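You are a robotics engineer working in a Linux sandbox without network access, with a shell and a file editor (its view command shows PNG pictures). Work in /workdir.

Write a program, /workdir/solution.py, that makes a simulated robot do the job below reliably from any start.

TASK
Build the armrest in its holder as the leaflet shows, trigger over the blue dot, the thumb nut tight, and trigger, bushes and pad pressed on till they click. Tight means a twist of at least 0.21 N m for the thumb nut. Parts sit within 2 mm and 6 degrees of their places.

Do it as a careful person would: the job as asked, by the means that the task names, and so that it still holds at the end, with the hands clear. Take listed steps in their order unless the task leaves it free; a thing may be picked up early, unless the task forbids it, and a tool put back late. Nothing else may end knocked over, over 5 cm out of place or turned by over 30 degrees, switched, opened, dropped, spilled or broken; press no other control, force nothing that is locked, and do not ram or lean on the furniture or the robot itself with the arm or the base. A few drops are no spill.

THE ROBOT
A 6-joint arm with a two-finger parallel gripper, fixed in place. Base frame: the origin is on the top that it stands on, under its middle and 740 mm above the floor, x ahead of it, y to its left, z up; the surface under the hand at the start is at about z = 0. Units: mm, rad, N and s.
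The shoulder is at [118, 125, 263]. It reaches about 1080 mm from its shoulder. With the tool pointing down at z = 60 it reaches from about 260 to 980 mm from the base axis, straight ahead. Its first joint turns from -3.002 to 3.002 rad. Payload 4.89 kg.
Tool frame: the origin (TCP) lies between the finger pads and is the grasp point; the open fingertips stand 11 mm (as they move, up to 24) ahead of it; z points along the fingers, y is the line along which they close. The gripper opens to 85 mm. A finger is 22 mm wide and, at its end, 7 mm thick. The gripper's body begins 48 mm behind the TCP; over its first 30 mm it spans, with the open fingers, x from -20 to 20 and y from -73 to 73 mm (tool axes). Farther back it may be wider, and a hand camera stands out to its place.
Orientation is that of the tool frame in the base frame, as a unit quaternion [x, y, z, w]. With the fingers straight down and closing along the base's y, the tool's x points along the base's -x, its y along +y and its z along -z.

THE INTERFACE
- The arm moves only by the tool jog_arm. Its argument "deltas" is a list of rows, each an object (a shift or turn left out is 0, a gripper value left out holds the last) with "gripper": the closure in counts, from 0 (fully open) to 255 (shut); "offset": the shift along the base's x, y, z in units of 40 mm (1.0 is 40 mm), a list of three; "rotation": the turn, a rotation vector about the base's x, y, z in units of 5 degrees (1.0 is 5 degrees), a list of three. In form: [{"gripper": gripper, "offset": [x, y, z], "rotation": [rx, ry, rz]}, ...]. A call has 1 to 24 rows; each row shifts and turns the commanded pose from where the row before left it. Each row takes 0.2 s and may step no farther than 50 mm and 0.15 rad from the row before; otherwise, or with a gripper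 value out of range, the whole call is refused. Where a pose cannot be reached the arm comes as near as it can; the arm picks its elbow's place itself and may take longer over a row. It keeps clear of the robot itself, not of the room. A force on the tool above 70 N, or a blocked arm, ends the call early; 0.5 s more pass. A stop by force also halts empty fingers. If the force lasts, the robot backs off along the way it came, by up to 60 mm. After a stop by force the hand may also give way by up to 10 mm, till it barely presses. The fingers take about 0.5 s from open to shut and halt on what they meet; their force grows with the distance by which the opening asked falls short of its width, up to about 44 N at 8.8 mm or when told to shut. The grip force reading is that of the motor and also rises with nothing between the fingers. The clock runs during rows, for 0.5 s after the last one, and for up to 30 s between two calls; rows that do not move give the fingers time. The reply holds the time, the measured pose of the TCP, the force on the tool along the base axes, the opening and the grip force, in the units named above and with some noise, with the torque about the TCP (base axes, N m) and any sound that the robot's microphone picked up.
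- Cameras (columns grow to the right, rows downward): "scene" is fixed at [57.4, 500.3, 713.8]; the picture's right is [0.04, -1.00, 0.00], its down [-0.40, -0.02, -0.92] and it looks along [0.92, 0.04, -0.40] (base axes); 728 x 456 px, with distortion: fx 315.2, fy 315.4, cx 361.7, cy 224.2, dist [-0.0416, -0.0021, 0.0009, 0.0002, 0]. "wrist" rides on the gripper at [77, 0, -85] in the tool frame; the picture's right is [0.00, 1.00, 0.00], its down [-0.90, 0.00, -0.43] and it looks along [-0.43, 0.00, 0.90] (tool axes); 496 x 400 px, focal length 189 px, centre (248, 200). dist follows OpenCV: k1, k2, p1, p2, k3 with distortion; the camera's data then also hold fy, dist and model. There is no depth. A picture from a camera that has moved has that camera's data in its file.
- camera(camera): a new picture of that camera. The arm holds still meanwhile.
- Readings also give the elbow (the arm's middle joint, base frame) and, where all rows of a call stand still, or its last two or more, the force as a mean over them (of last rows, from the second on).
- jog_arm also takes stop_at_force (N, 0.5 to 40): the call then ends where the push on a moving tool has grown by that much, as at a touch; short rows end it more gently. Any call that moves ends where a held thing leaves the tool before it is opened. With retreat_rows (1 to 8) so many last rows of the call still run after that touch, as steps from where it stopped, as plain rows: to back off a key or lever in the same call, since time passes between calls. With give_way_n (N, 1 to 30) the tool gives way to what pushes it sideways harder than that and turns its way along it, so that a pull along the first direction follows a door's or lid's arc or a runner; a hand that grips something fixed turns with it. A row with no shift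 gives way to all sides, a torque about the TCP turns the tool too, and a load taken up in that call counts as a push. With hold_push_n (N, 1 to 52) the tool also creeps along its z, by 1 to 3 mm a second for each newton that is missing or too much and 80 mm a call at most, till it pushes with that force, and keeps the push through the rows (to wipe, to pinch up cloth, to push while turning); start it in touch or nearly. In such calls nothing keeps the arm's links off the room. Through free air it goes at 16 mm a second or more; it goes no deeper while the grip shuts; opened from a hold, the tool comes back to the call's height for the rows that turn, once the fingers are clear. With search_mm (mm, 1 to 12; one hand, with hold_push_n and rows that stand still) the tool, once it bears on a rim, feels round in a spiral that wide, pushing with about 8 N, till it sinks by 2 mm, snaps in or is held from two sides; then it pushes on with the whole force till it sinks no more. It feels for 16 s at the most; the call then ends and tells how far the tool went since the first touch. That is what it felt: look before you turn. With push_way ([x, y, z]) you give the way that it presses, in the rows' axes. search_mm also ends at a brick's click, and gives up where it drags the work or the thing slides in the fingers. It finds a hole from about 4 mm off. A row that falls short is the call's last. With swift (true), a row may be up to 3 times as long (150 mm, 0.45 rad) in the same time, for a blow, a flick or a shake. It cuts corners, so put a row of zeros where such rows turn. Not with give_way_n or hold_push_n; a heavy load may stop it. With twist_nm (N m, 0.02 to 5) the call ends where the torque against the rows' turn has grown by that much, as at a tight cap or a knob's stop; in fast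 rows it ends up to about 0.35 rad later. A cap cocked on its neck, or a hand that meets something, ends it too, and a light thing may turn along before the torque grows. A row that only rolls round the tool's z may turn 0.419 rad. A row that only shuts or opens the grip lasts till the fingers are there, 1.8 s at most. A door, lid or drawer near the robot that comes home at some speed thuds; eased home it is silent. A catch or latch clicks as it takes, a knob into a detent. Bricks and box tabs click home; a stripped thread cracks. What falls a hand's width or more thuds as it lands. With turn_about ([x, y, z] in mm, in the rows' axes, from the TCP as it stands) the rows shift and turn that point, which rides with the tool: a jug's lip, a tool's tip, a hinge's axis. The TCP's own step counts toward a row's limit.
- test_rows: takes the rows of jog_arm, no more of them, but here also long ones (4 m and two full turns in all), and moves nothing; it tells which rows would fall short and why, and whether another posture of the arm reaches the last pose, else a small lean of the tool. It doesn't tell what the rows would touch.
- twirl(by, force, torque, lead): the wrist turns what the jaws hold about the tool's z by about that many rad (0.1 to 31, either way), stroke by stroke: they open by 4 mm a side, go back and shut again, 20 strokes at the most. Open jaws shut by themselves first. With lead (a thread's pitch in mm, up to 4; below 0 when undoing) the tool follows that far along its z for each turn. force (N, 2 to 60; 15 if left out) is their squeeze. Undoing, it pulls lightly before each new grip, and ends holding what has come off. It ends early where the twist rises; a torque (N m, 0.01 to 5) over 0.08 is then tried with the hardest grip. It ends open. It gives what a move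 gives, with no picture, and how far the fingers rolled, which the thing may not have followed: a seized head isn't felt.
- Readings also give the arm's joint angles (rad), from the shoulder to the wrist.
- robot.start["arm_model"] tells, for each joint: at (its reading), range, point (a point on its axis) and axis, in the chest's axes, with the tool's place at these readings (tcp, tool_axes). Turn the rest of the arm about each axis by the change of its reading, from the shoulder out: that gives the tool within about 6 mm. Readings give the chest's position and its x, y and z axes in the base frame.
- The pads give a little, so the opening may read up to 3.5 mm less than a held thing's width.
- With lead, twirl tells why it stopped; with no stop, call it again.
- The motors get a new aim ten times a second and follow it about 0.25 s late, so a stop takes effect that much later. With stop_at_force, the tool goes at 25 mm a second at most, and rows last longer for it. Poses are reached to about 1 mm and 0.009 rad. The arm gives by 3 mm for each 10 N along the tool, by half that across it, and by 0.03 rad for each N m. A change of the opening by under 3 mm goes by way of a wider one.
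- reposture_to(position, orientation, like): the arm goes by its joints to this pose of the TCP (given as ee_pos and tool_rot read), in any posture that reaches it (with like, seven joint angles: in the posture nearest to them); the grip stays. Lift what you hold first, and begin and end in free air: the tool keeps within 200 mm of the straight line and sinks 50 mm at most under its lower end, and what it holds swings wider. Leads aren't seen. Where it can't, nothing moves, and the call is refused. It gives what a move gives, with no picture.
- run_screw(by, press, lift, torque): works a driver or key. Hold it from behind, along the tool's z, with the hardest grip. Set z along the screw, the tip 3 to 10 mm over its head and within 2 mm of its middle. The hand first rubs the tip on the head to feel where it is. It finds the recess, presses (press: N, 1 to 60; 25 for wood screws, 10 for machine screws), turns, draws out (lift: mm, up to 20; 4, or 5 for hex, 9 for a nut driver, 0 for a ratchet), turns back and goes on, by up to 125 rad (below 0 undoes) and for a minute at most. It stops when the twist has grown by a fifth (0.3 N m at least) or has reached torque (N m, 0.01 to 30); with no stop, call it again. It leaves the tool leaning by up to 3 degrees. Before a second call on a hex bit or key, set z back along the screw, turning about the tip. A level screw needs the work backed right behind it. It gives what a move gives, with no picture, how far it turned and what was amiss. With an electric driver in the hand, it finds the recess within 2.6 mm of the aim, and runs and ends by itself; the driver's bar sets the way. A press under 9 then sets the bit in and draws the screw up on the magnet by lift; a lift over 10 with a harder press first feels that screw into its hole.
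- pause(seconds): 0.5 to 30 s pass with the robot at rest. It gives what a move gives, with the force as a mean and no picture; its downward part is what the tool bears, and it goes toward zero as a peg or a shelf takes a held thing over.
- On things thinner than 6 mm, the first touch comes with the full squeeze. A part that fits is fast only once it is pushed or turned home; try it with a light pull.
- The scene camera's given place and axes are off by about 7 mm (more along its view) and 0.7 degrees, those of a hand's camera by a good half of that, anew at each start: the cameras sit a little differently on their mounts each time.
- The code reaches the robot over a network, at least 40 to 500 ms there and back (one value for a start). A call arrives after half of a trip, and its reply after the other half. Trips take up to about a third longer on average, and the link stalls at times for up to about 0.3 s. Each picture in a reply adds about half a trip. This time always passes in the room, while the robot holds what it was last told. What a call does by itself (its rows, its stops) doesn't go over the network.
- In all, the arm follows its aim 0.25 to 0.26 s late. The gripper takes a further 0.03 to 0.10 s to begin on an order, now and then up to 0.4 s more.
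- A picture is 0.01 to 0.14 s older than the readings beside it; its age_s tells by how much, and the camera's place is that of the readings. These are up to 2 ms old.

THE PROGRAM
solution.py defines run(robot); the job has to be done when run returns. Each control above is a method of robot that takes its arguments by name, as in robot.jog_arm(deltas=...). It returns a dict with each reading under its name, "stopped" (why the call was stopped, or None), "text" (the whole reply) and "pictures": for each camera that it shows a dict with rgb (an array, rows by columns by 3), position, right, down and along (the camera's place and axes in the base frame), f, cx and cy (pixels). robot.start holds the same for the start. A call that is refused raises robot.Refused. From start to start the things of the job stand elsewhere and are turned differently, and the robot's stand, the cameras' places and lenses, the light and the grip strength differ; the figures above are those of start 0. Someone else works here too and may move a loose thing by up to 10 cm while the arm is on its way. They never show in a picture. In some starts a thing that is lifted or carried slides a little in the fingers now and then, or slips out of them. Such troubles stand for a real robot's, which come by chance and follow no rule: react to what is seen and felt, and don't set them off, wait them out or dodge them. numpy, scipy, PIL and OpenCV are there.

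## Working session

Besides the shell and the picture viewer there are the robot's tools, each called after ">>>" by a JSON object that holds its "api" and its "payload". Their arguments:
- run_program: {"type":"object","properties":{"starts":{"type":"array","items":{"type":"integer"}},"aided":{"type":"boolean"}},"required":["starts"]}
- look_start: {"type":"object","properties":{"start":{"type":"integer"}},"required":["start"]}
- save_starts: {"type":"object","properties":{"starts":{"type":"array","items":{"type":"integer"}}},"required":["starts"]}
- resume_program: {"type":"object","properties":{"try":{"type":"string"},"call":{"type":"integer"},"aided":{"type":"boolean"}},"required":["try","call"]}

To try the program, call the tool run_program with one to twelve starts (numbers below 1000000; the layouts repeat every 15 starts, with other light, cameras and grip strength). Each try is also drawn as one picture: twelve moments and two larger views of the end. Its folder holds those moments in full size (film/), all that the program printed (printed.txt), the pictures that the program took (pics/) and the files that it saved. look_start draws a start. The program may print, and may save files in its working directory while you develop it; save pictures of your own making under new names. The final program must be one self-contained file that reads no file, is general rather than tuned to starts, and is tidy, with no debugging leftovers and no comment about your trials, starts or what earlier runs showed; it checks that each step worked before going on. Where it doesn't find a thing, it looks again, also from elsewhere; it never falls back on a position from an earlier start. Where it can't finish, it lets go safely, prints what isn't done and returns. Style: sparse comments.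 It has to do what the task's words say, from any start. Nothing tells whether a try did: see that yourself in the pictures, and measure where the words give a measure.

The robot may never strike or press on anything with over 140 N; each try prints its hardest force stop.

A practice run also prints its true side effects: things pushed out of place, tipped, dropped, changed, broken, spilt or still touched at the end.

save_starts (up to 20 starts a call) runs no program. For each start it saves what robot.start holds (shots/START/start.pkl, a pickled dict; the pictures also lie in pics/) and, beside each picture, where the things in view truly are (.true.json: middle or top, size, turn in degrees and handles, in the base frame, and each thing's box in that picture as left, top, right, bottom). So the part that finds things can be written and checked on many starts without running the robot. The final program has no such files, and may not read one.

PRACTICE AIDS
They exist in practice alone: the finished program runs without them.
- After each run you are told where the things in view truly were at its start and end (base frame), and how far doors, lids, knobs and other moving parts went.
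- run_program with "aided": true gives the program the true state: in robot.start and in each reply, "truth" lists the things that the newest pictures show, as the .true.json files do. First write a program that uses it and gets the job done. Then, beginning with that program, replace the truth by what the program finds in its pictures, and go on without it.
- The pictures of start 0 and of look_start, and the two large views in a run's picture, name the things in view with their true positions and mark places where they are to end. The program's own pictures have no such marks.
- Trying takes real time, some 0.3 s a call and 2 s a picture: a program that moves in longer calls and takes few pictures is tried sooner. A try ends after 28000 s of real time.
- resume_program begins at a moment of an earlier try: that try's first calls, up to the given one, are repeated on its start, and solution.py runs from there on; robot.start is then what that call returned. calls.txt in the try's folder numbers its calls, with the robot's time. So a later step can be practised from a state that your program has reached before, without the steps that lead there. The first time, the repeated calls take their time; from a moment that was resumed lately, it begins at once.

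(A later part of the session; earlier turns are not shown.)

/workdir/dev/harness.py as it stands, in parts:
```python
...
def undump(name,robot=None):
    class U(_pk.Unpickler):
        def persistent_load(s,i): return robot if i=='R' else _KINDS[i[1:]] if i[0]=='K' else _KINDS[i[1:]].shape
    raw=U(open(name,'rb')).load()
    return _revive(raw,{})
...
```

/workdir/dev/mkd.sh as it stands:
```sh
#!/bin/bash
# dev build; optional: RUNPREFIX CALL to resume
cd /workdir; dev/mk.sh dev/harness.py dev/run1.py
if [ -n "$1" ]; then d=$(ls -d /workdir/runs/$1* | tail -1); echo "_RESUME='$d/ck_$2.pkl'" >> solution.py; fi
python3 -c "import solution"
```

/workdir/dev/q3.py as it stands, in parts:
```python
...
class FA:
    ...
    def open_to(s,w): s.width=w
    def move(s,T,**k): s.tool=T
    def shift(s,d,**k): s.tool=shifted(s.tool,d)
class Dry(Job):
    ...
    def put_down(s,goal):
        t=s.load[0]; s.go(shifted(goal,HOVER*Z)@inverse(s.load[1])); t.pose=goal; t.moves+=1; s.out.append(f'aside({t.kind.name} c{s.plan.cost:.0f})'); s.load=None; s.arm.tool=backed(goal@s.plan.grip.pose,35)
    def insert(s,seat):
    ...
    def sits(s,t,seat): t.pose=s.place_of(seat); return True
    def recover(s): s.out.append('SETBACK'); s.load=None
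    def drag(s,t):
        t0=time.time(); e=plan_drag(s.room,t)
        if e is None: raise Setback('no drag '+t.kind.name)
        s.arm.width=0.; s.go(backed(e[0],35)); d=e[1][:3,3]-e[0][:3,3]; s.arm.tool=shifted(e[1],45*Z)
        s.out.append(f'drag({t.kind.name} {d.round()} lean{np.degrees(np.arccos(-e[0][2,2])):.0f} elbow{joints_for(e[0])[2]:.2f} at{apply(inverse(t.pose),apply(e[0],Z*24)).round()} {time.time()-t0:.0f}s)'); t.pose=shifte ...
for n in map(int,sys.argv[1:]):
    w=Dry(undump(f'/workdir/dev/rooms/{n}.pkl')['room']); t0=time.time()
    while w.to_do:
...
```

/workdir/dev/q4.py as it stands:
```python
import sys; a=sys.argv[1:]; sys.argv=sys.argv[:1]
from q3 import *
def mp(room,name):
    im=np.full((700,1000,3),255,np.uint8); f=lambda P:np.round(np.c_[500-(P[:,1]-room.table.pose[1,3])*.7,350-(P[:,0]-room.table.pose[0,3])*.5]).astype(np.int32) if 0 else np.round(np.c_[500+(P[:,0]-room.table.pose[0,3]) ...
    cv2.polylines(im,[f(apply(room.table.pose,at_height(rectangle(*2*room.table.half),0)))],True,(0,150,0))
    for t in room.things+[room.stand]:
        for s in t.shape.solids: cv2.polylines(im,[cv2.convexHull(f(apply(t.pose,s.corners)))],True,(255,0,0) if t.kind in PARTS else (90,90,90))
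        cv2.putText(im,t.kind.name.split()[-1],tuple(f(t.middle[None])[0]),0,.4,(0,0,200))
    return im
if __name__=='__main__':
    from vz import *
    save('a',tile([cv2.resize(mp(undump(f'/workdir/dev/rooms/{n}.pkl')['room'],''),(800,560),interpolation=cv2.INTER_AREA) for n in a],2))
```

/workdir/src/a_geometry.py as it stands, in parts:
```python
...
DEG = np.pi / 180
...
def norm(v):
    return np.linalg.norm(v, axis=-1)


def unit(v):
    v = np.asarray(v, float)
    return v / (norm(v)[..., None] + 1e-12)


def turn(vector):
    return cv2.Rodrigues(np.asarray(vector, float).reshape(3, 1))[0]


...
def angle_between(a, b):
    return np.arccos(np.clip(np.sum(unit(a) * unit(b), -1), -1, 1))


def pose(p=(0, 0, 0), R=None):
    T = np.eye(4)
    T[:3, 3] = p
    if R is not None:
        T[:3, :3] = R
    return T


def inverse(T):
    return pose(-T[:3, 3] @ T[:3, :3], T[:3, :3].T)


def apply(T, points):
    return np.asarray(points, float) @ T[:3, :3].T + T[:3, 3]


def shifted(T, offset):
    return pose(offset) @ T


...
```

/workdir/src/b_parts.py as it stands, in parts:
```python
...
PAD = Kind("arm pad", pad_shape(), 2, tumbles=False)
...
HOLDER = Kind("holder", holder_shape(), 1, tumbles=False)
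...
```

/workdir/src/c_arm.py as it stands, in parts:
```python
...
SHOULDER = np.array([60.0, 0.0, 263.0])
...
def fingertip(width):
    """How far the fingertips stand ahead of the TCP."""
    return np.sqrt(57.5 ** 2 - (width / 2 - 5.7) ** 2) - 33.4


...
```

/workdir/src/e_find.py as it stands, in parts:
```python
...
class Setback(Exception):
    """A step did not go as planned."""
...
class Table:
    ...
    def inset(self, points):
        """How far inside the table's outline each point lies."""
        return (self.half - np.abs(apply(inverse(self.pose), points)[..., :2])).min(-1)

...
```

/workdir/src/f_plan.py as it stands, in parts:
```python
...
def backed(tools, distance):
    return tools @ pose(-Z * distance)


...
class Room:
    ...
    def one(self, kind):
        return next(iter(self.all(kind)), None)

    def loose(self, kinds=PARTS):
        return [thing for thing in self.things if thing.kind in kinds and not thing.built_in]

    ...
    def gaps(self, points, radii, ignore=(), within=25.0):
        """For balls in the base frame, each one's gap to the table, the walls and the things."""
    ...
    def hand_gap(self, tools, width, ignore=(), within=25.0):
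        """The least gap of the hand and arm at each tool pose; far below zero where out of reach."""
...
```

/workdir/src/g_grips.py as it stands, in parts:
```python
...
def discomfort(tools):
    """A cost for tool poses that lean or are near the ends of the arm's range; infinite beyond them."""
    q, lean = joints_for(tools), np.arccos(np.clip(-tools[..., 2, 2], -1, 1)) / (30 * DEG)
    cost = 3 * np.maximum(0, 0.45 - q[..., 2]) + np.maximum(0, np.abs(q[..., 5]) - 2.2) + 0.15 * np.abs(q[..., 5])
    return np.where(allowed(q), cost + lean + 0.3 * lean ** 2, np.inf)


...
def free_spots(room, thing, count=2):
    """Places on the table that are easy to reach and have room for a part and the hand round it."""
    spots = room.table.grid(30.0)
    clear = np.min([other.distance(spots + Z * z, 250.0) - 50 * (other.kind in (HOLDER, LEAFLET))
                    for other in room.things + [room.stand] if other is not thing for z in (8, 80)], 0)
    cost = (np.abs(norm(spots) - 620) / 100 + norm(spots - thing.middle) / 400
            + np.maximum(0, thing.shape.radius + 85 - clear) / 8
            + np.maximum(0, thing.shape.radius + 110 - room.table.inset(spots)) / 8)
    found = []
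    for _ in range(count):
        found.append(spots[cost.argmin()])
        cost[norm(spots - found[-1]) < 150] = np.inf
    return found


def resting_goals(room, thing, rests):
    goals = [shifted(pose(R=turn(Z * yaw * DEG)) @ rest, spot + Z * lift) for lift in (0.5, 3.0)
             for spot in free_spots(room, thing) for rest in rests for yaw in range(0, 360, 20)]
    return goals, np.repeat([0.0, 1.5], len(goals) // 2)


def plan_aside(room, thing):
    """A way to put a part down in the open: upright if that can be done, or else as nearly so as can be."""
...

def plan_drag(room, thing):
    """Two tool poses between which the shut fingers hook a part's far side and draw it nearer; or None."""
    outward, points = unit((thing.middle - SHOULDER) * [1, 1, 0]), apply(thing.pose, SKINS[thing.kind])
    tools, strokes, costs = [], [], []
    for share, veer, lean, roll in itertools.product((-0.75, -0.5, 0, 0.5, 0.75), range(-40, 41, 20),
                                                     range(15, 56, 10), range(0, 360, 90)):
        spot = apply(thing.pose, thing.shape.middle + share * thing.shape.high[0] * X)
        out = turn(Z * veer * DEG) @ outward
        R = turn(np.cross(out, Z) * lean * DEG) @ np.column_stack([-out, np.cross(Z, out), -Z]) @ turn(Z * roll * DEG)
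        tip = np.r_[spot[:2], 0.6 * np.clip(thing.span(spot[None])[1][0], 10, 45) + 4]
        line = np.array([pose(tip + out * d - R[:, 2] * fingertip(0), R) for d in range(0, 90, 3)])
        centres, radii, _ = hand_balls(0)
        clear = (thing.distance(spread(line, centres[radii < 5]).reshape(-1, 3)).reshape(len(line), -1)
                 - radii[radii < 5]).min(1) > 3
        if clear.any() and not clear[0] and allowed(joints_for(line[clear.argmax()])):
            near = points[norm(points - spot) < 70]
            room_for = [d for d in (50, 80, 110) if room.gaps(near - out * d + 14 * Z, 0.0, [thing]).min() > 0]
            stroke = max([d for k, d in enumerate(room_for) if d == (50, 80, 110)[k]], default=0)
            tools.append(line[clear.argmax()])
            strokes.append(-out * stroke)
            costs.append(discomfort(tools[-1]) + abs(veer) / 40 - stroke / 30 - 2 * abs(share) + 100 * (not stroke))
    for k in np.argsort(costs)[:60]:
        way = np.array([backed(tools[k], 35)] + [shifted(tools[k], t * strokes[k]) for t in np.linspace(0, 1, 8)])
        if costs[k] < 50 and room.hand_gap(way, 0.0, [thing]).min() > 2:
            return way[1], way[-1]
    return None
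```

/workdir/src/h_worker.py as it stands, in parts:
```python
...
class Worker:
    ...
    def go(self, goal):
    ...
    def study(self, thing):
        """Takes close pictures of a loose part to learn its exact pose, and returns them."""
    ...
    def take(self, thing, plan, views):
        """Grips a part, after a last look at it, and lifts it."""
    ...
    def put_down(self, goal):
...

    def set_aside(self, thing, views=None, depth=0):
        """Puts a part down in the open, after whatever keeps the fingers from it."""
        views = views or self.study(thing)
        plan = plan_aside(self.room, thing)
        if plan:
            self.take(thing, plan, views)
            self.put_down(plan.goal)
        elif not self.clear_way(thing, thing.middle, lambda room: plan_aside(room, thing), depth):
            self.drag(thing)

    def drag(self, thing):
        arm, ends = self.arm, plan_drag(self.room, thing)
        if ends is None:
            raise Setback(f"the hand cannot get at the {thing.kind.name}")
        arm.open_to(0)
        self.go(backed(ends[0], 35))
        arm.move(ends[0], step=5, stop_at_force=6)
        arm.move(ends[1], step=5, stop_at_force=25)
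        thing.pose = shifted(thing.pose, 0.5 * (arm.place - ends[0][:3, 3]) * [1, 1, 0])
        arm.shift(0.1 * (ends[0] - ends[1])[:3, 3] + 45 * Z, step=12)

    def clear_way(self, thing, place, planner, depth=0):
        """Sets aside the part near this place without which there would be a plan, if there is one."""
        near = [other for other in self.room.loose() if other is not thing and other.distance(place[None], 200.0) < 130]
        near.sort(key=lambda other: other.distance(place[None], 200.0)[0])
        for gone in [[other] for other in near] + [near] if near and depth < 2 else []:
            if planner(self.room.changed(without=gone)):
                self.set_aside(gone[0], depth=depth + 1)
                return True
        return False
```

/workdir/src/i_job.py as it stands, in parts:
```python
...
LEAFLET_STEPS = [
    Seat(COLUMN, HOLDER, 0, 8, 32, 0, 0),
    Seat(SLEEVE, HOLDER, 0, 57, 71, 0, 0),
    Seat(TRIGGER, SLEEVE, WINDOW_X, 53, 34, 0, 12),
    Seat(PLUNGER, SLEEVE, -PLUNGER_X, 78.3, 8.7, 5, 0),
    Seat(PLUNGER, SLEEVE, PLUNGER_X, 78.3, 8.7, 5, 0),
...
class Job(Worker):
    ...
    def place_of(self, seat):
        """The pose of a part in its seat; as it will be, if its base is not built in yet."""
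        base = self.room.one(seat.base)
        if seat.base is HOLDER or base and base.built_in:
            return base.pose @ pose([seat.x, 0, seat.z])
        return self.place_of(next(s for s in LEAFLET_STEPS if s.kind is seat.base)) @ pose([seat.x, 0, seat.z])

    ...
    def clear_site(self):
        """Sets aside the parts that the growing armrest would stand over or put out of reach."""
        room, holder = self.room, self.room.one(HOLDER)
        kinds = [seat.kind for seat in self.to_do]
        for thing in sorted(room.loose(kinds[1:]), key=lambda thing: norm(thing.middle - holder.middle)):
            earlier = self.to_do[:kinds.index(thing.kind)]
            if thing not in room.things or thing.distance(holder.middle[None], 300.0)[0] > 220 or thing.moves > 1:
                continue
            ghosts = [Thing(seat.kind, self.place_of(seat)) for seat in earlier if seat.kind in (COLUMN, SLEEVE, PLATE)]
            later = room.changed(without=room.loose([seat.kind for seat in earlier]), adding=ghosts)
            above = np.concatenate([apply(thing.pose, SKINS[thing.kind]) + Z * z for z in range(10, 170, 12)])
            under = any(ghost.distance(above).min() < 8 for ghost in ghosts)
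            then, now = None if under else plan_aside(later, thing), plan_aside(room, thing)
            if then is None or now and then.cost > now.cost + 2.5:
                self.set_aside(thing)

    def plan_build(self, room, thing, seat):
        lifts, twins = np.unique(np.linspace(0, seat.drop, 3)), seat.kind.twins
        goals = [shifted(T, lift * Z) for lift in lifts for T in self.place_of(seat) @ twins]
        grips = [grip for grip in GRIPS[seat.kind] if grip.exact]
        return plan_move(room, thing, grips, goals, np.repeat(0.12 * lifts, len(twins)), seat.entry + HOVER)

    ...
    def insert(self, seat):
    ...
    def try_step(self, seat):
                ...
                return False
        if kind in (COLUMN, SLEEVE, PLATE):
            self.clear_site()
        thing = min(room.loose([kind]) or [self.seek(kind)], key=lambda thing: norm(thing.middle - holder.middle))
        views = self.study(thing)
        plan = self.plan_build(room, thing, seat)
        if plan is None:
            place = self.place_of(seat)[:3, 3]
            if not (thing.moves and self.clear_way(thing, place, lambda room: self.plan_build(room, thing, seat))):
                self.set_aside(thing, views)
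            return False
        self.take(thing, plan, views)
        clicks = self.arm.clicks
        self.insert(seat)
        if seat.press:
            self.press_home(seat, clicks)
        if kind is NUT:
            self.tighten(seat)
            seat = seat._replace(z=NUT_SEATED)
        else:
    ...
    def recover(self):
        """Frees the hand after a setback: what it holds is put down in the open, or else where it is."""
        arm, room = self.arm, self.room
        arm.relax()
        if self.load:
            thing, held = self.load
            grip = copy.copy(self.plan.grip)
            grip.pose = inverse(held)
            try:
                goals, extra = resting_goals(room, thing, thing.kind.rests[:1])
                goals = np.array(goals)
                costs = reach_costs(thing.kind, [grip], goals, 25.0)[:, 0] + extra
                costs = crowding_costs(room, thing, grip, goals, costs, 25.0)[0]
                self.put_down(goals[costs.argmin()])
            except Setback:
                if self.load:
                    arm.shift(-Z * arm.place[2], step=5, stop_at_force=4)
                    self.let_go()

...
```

View /workdir/v/a.png

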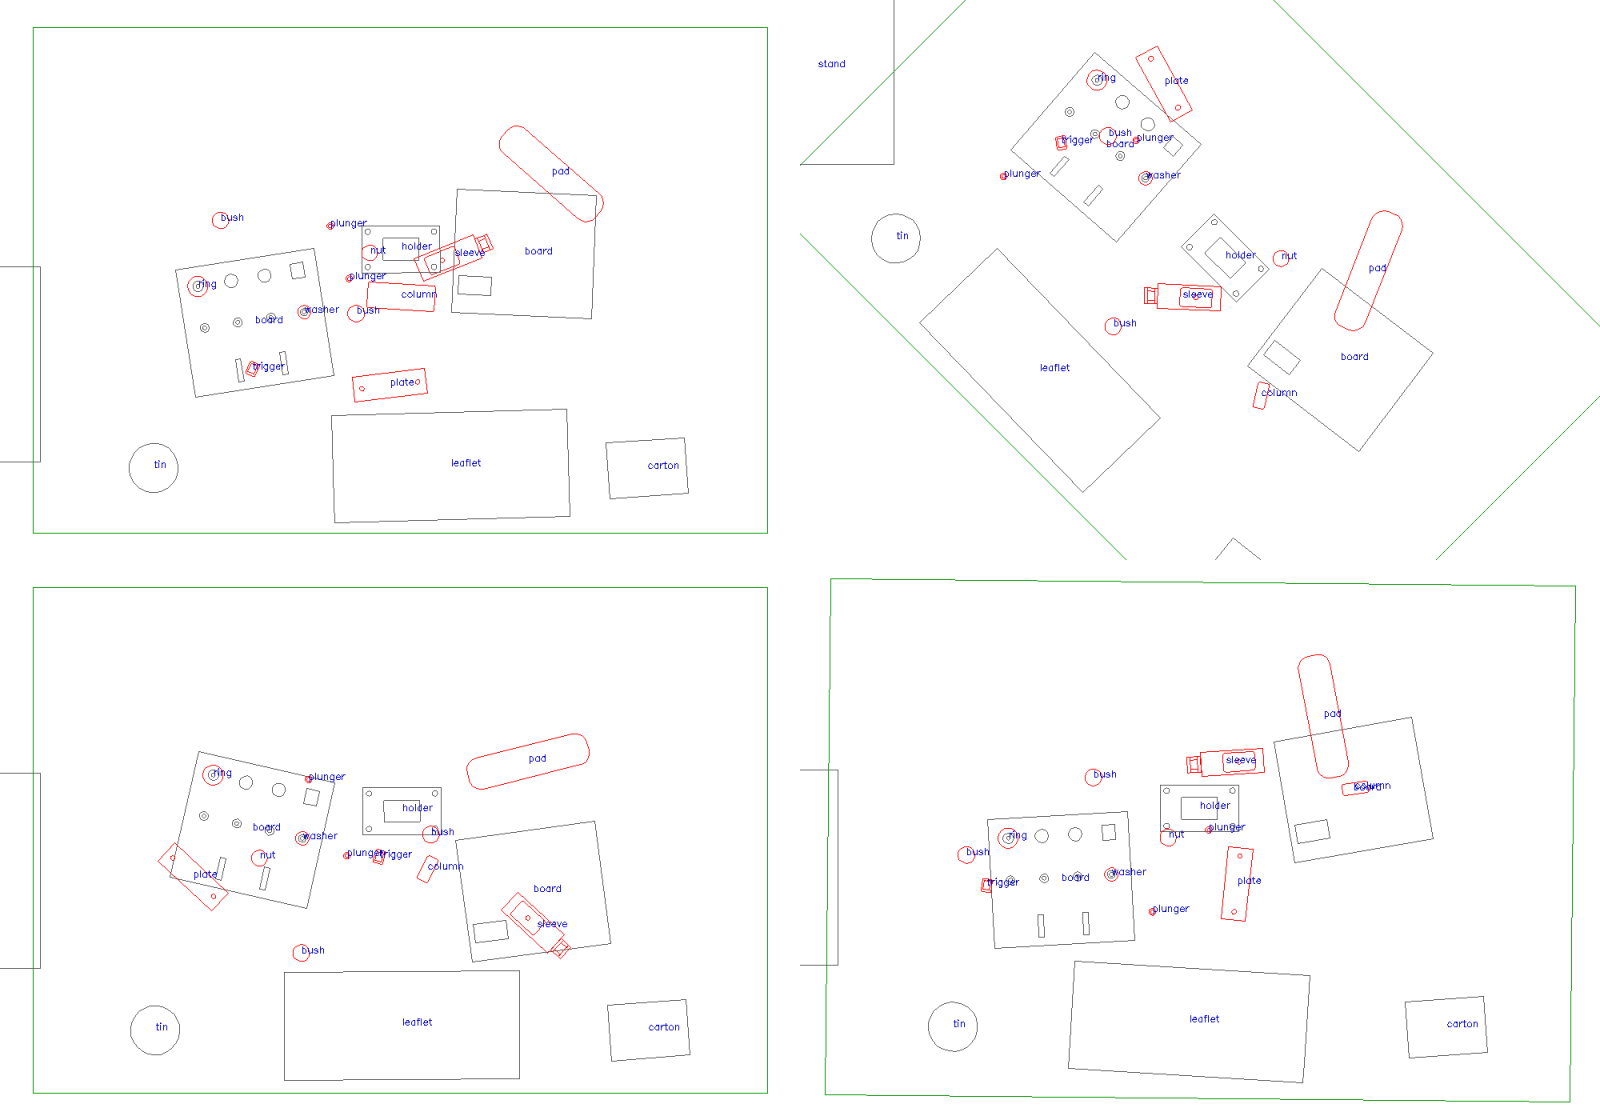

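```bash
cd /workdir && cat > dev/ed.py <<'EOF'
def sub(f,a,b):
    s=open('/workdir/src/'+f).read(); assert s.count(a)==1,(f,a[:80],s.count(a)); open('/workdir/src/'+f,'w').write(s.replace(a,b))
def cut(f,a,b,new):
    """replace from the start of a up to the start of b (None: end of file)"""
    s=open('/workdir/src/'+f).read(); assert s.count(a)==1,(f,a[:80],s.count(a)); i=s.index(a); j=len(s) if b is None else s.index(b,i+1)
    open('/workdir/src/'+f,'w').write(s[:i]+new+s[j:])
EOF
python3 - <<'EOF'
import sys; sys.path.insert(0,'/workdir/dev')
from ed import *
cut('g_grips.py','def plan_drag',None,'''def plan_drag(room, thing):
    """Two tool poses between which the shut fingers hook a far part's top edge and draw it nearer; or None."""
    outward, points = (thing.middle - SHOULDER) * [1, 1, 0], apply(thing.pose, thing.shape.points)
    if norm(outward) < 900:
        return None
    found = []
    for share, veer in itertools.product((-0.75, -0.5, 0, 0.5, 0.75), range(-45, 46, 15)):
        spot = apply(thing.pose, thing.shape.middle + share * thing.shape.high[0] * X)
        out = turn(Z * veer * DEG) @ unit(outward)
        side, near = np.cross(Z, out), points[norm(points - spot) < 70]
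        front = points[np.abs((points - spot) @ side) < 12]
        stroke = 0
        while stroke < 120 and room.gaps(near - out * (stroke + 30) + 14 * Z, 0.0, [thing]).min() > 0:
            stroke += 30
        for lean, roll, bite in itertools.product((25, 35, 45, 55), range(0, 360, 90), (9, 5)) if stroke else []:
            R = turn(-side * lean * DEG) @ np.column_stack([-out, side, -Z])
            edge = front[np.argmin(front @ R[:, 0])]
            place = edge - side * ((edge - spot) @ side) - R[:, 0] * (7.5 if roll % 180 else 11)
            tool = pose(place + R[:, 2] * (bite - fingertip(0)), R @ turn(Z * roll * DEG))
            cost = discomfort(tool) + abs(veer) / 40 - stroke / 30 - 2 * abs(share) - bite / 4
            found.append((cost, tool, -out * stroke))
    for cost, tool, stroke in sorted(found, key=lambda entry: entry[0])[:150]:
        way = np.array([shifted(tool, t * stroke) for t in np.linspace(0, 1, 8)] + [shifted(tool, 20 * Z)])
        if np.isfinite(cost) and room.hand_gap(way, 0.0, [thing]).min() > 2 and room.hand_gap(way[-1:], 0.0)[0] > 2:
            return way[0], way[-2]
    return None
''')
sub('g_grips.py','''    goals = [shifted(pose(R=turn(Z * yaw * DEG)) @ rest, spot + Z * lift) for lift in (0.5, 3.0)
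             for spot in free_spots(room, thing) for rest in rests for yaw in range(0, 360, 20)]
    return goals, np.repeat([0.0, 1.5], len(goals) // 2)
''','''    """Poses in the open, with a cost for a drop and for a heading that is far from the holder's."""
    goals = np.array([shifted(pose(R=turn(Z * yaw * DEG)) @ rest, spot + Z * lift) for lift in (0.5, 3.0)
                      for spot in free_spots(room, thing) for rest in rests for yaw in range(0, 360, 20)])
    askew = 1 - np.cos(thing.kind.symmetry * angle_between(goals[:, :3, 0], room.one(HOLDER).pose[:3, 0]))
    return goals, np.repeat([0.0, 1.5], len(goals) // 2) + 0.4 * askew
''')
cut('h_worker.py','    def set_aside','    def clear_way','''    def set_aside(self, thing, views=None, depth=0):
        """Puts a part down in the open, or works toward that; tells whether anything could be done."""
        views = views or self.study(thing)
        plan = plan_aside(self.room, thing)
        if plan is None:
            return self.clear_way(thing, thing.middle, lambda room: plan_aside(room, thing), depth) or self.drag(thing)
        self.take(thing, plan, views)
        self.put_down(plan.goal)
        return True

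    def drag(self, thing):
        arm, ends = self.arm, plan_drag(self.room, thing)
        if ends:
            arm.open_to(0)
            self.go(shifted(ends[0], 20 * Z))
            arm.move(shifted(ends[0], -4 * Z), step=3, stop_at_force=2)
            arm.move(ends[1], step=5, stop_at_force=25)
            thing.pose = shifted(thing.pose, 0.5 * (arm.place - ends[0][:3, 3]) * [1, 1, 0])
            arm.shift(45 * Z, step=12)
        return bool(ends)

''')
sub('h_worker.py','''                self.set_aside(gone[0], depth=depth + 1)
                return True
''','''                return self.set_aside(gone[0], depth=depth + 1)
''')
sub('i_job.py','''            if then is None or now and then.cost > now.cost + 2.5:
''','''            if then is None and (now or not plan_drag(later, thing)) or then and now and then.cost > now.cost + 2.5:
''')
sub('i_job.py','''            if not (thing.moves and self.clear_way(thing, place, lambda room: self.plan_build(room, thing, seat))):
                self.set_aside(thing, views)
''','''            if not (thing.moves and self.clear_way(thing, place, lambda room: self.plan_build(room, thing, seat))
                    or self.set_aside(thing, views)):
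                raise Setback(f"the hand cannot get at the {kind.name}")
''')
sub('i_job.py','''                goals = np.array(goals)
''','')
s=open('/workdir/dev/q3.py').read()
s=s.replace("if e is None: raise Setback('no drag '+t.kind.name)","if e is None: return False").replace("t.pose=shifted(t.pose,d*.8)","t.pose=shifted(t.pose,d*.8); return True").replace("s.go(backed(e[0],35))","s.go(shifted(e[0],20*Z))")
s=s.replace("f'aside({t.kind.name} c{s.plan.cost:.0f})'","f'aside({t.kind.name} c{s.plan.cost:.0f} {goal[:3,3].round()})'").replace("s.out.append('SETBACK'); s.load=None","s.load=None; raise Setback('stuck')")
open('/workdir/dev/q3.py','w').write(s)
EOF
dev/mkd.sh; (timeout 560 python3 dev/q3.py 16 17 19 > /tmp/q1a.txt 2>&1 &  timeout 560 python3 dev/q3.py 24 25 21 > /tmp/q1b.txt 2>&1; wait); cat /tmp/q1a.txt /tmp/q1b.txt
```

```text
1 20s column:0 sleeve:4 aside(trigger c10 [534. 322.   0.]) trigger:0 ball pl:1 ball pl:1 glide r:1 swivel :0 washer:1 thumb n:0 pad bus:0 pad bus:0 drag(arm pad [-26. -14.   0.] lean35 elbow0.52 at[ 82. -42.  25.] 0s) FAIL stuck
2 22s aside(thumb nut c1 [538. 314.   0.]) aside(sleeve c1 [682. 372.   0.]) column:8 sleeve:1 trigger:0 ball pl:1 ball pl:1 glide r:1 swivel :0 washer:1 thumb n:0 pad bus:0 pad bus:0 FAIL stuck
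4 15s drag(arm pad [-110.   48.    0.] lean45 elbow0.17 at[ 53. -37.  29.] 0s) column:3 aside(thumb nut c1 [ 818. -110.    0.]) sleeve:2 trigger:0 ball pl:1 ball pl:1 glide r:1 swivel :1 washer:1 thumb n:0 pad bus:1 pad bus:0 drag(arm pad [-44. 112.   0.] lean25 elbow0.32 at[ 37. -42.  22.] 1s) arm pad:1
9 15s aside(pad bush c1 [568. 248.   0.]) aside(arm pad c9 [1108.  248.    0.]) column:0 sleeve:4 trigger:3 ball pl:1 ball pl:1 glide r:1 swivel :0 washer:1 thumb n:0 pad bus:0 pad bus:0 FAIL stuck
10 17s aside(ball plunger c0 [455. 336.   0.]) column:3 aside(sleeve c1 [601. 280.   0.]) sleeve:1 trigger:0 ball pl:1 ball pl:1 glide r:1 swivel :0 washer:1 thumb n:2 pad bus:0 pad bus:0 drag(arm pad [-120.    4.    0.] lean35 elbow0.23 at[-73.  40.  24.] 1s) drag(arm pad [-120.    1.    0.] lean25 elbow0.91 at[91. 41. 24.] 0s) arm pad:1
6 27s NOPATH column:8 sleeve:5 trigger:0 ball pl:1 ball pl:1 glide r:1 swivel :1 washer:1 thumb n:0 pad bus:1 pad bus:0 aside(arm pad c12 [487. 391.   0.]) arm pad:0
```

```bash
cd /workdir && python3 - <<'EOF'
import sys; sys.path.insert(0,'/workdir/dev')
from ed import *
cut('g_grips.py','    cost = (np.abs(norm(spots) - 620)','    found = []\n    for _ in range(count)','''    radius = thing.shape.radius
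    cost = (((norm(spots) - 620) / 120) ** 2 + norm(spots - thing.middle) / 400 + np.maximum(0, radius + 15 - clear)
            + np.maximum(0, 120 + 0.3 * radius - clear) / 8 + np.maximum(0, radius + 70 - room.table.inset(spots)) / 8)
''')
EOF
dev/mkd.sh; cat > /tmp/d.py <<'EOF'
import sys; sys.path.insert(0,'/workdir/dev'); sys.argv=sys.argv[:1]
from q3 import *
import inspect
for n in (16,17):
    w=Dry(undump(f'/workdir/dev/rooms/{n}.pkl')['room']); room=w.room
    for seat in LEAFLET_STEPS[:-1]:
        t=room.loose([seat.kind])[0]; t.pose=w.place_of(seat); t.built_in=True
    thing=room.one(PAD)
    src=inspect.getsource(plan_drag).replace("        if np.isfinite(cost) and room","        N[0]+=1\n        if N[0]%12==1: print(round(cost,1),stroke.round(),apply(inverse(thing.pose),apply(tool,24*Z)).round(),room.hand_gap(way,0.,[thing]).round(),room.hand_gap(way[-1:],0.).round())\n        if np.isfinite(cost) and room")
    g=dict(vars(S),N=[0]); exec(src,g); print(n,g['plan_drag'](room,thing) is not None)
EOF
python3 /tmp/d.py; cd dev; python3 q4.py 16 15 18 21
```

```text
-6.2 [-120.    3.   -0.] [ 57. -44.  25.] [-28. -28. -28. -28. -28. -28. -28. -28. -17.] [-17.]
-4.9 [-120.    3.   -0.] [ 60. -39.  26.] [-27. -27. -27. -27. -27. -27. -27. -27. -16.] [-16.]
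-4.3 [-120.    3.   -0.] [ 61. -37.  31.] [-28. -29. -29. -30. -30. -31. -31. -19. -28.] [-28.]
-2.8 [-29.  -7.  -0.] [ 71. -43.  25.] [-3. -2. -1. -1.  0.  1.  2.  3. -3.] [-3.]
16 True
-5.1 [-115.  -33.   -0.] [ 53. -42.  33.] [-55. -55. -56. -55. -53. -53. -53. -37. -54.] [-54.]
-4.3 [-103.  -62.   -0.] [ 69. -39.  32.] [-66. -65. -56. -42. -25. -25. -32. -41. -61.] [-61.]
-3.9 [-115.  -33.   -0.] [ 55. -38.  37.] [-69. -66. -61. -48. -33. -33. -20. -13. -59.] [-59.]
-3.5 [-103.  -62.   -0.] [ 69. -37.  37.] [-67. -64. -55. -40. -30. -28. -33. -40. -56.] [-56.]
-3.0 [-103.  -62.   -0.] [ 41. -37.  35.] [-55. -55. -55. -54. -54. -54. -54. -47. -51.] [-51.]
-2.6 [-103.  -62.   -0.] [ 42. -35.  34.] [-54. -47. -55. -54. -39. -43. -52. -50. -54.] [-54.]
-1.9 [-83. -87.  -0.] [ 52. -33.  34.] [-46. -52. -62. -73. -62. -53. -49. -51. -55.] [-55.]
inf [-105.   58.   -0.] [-122.   -7.   25.] [-100. -100. -100. -100. -100. -100. -100. -100. -100.] [-100.]
inf [-105.   58.   -0.] [-122.   -7.   27.] [-100. -100. -100. -100. -100. -100. -100. -100. -100.] [-100.]
inf [-105.   58.   -0.] [-118.   -5.   34.] [-100. -100. -100. -100. -100. -100. -100. -100. -100.] [-100.]
inf [-117.   29.   -0.] [-120.  -17.   25.] [-100. -100. -100. -100. -100. -100. -100. -100. -100.] [-100.]
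inf [-117.   29.   -0.] [-118.  -16.   31.] [-100. -100. -100. -100. -100. -100.  -58.  -49. -100.] [-100.]
inf [-117.   29.   -0.] [-116.  -14.   35.] [-100. -100. -100. -100. -100. -100.  -62.  -63. -100.] [-100.]
17 False
```

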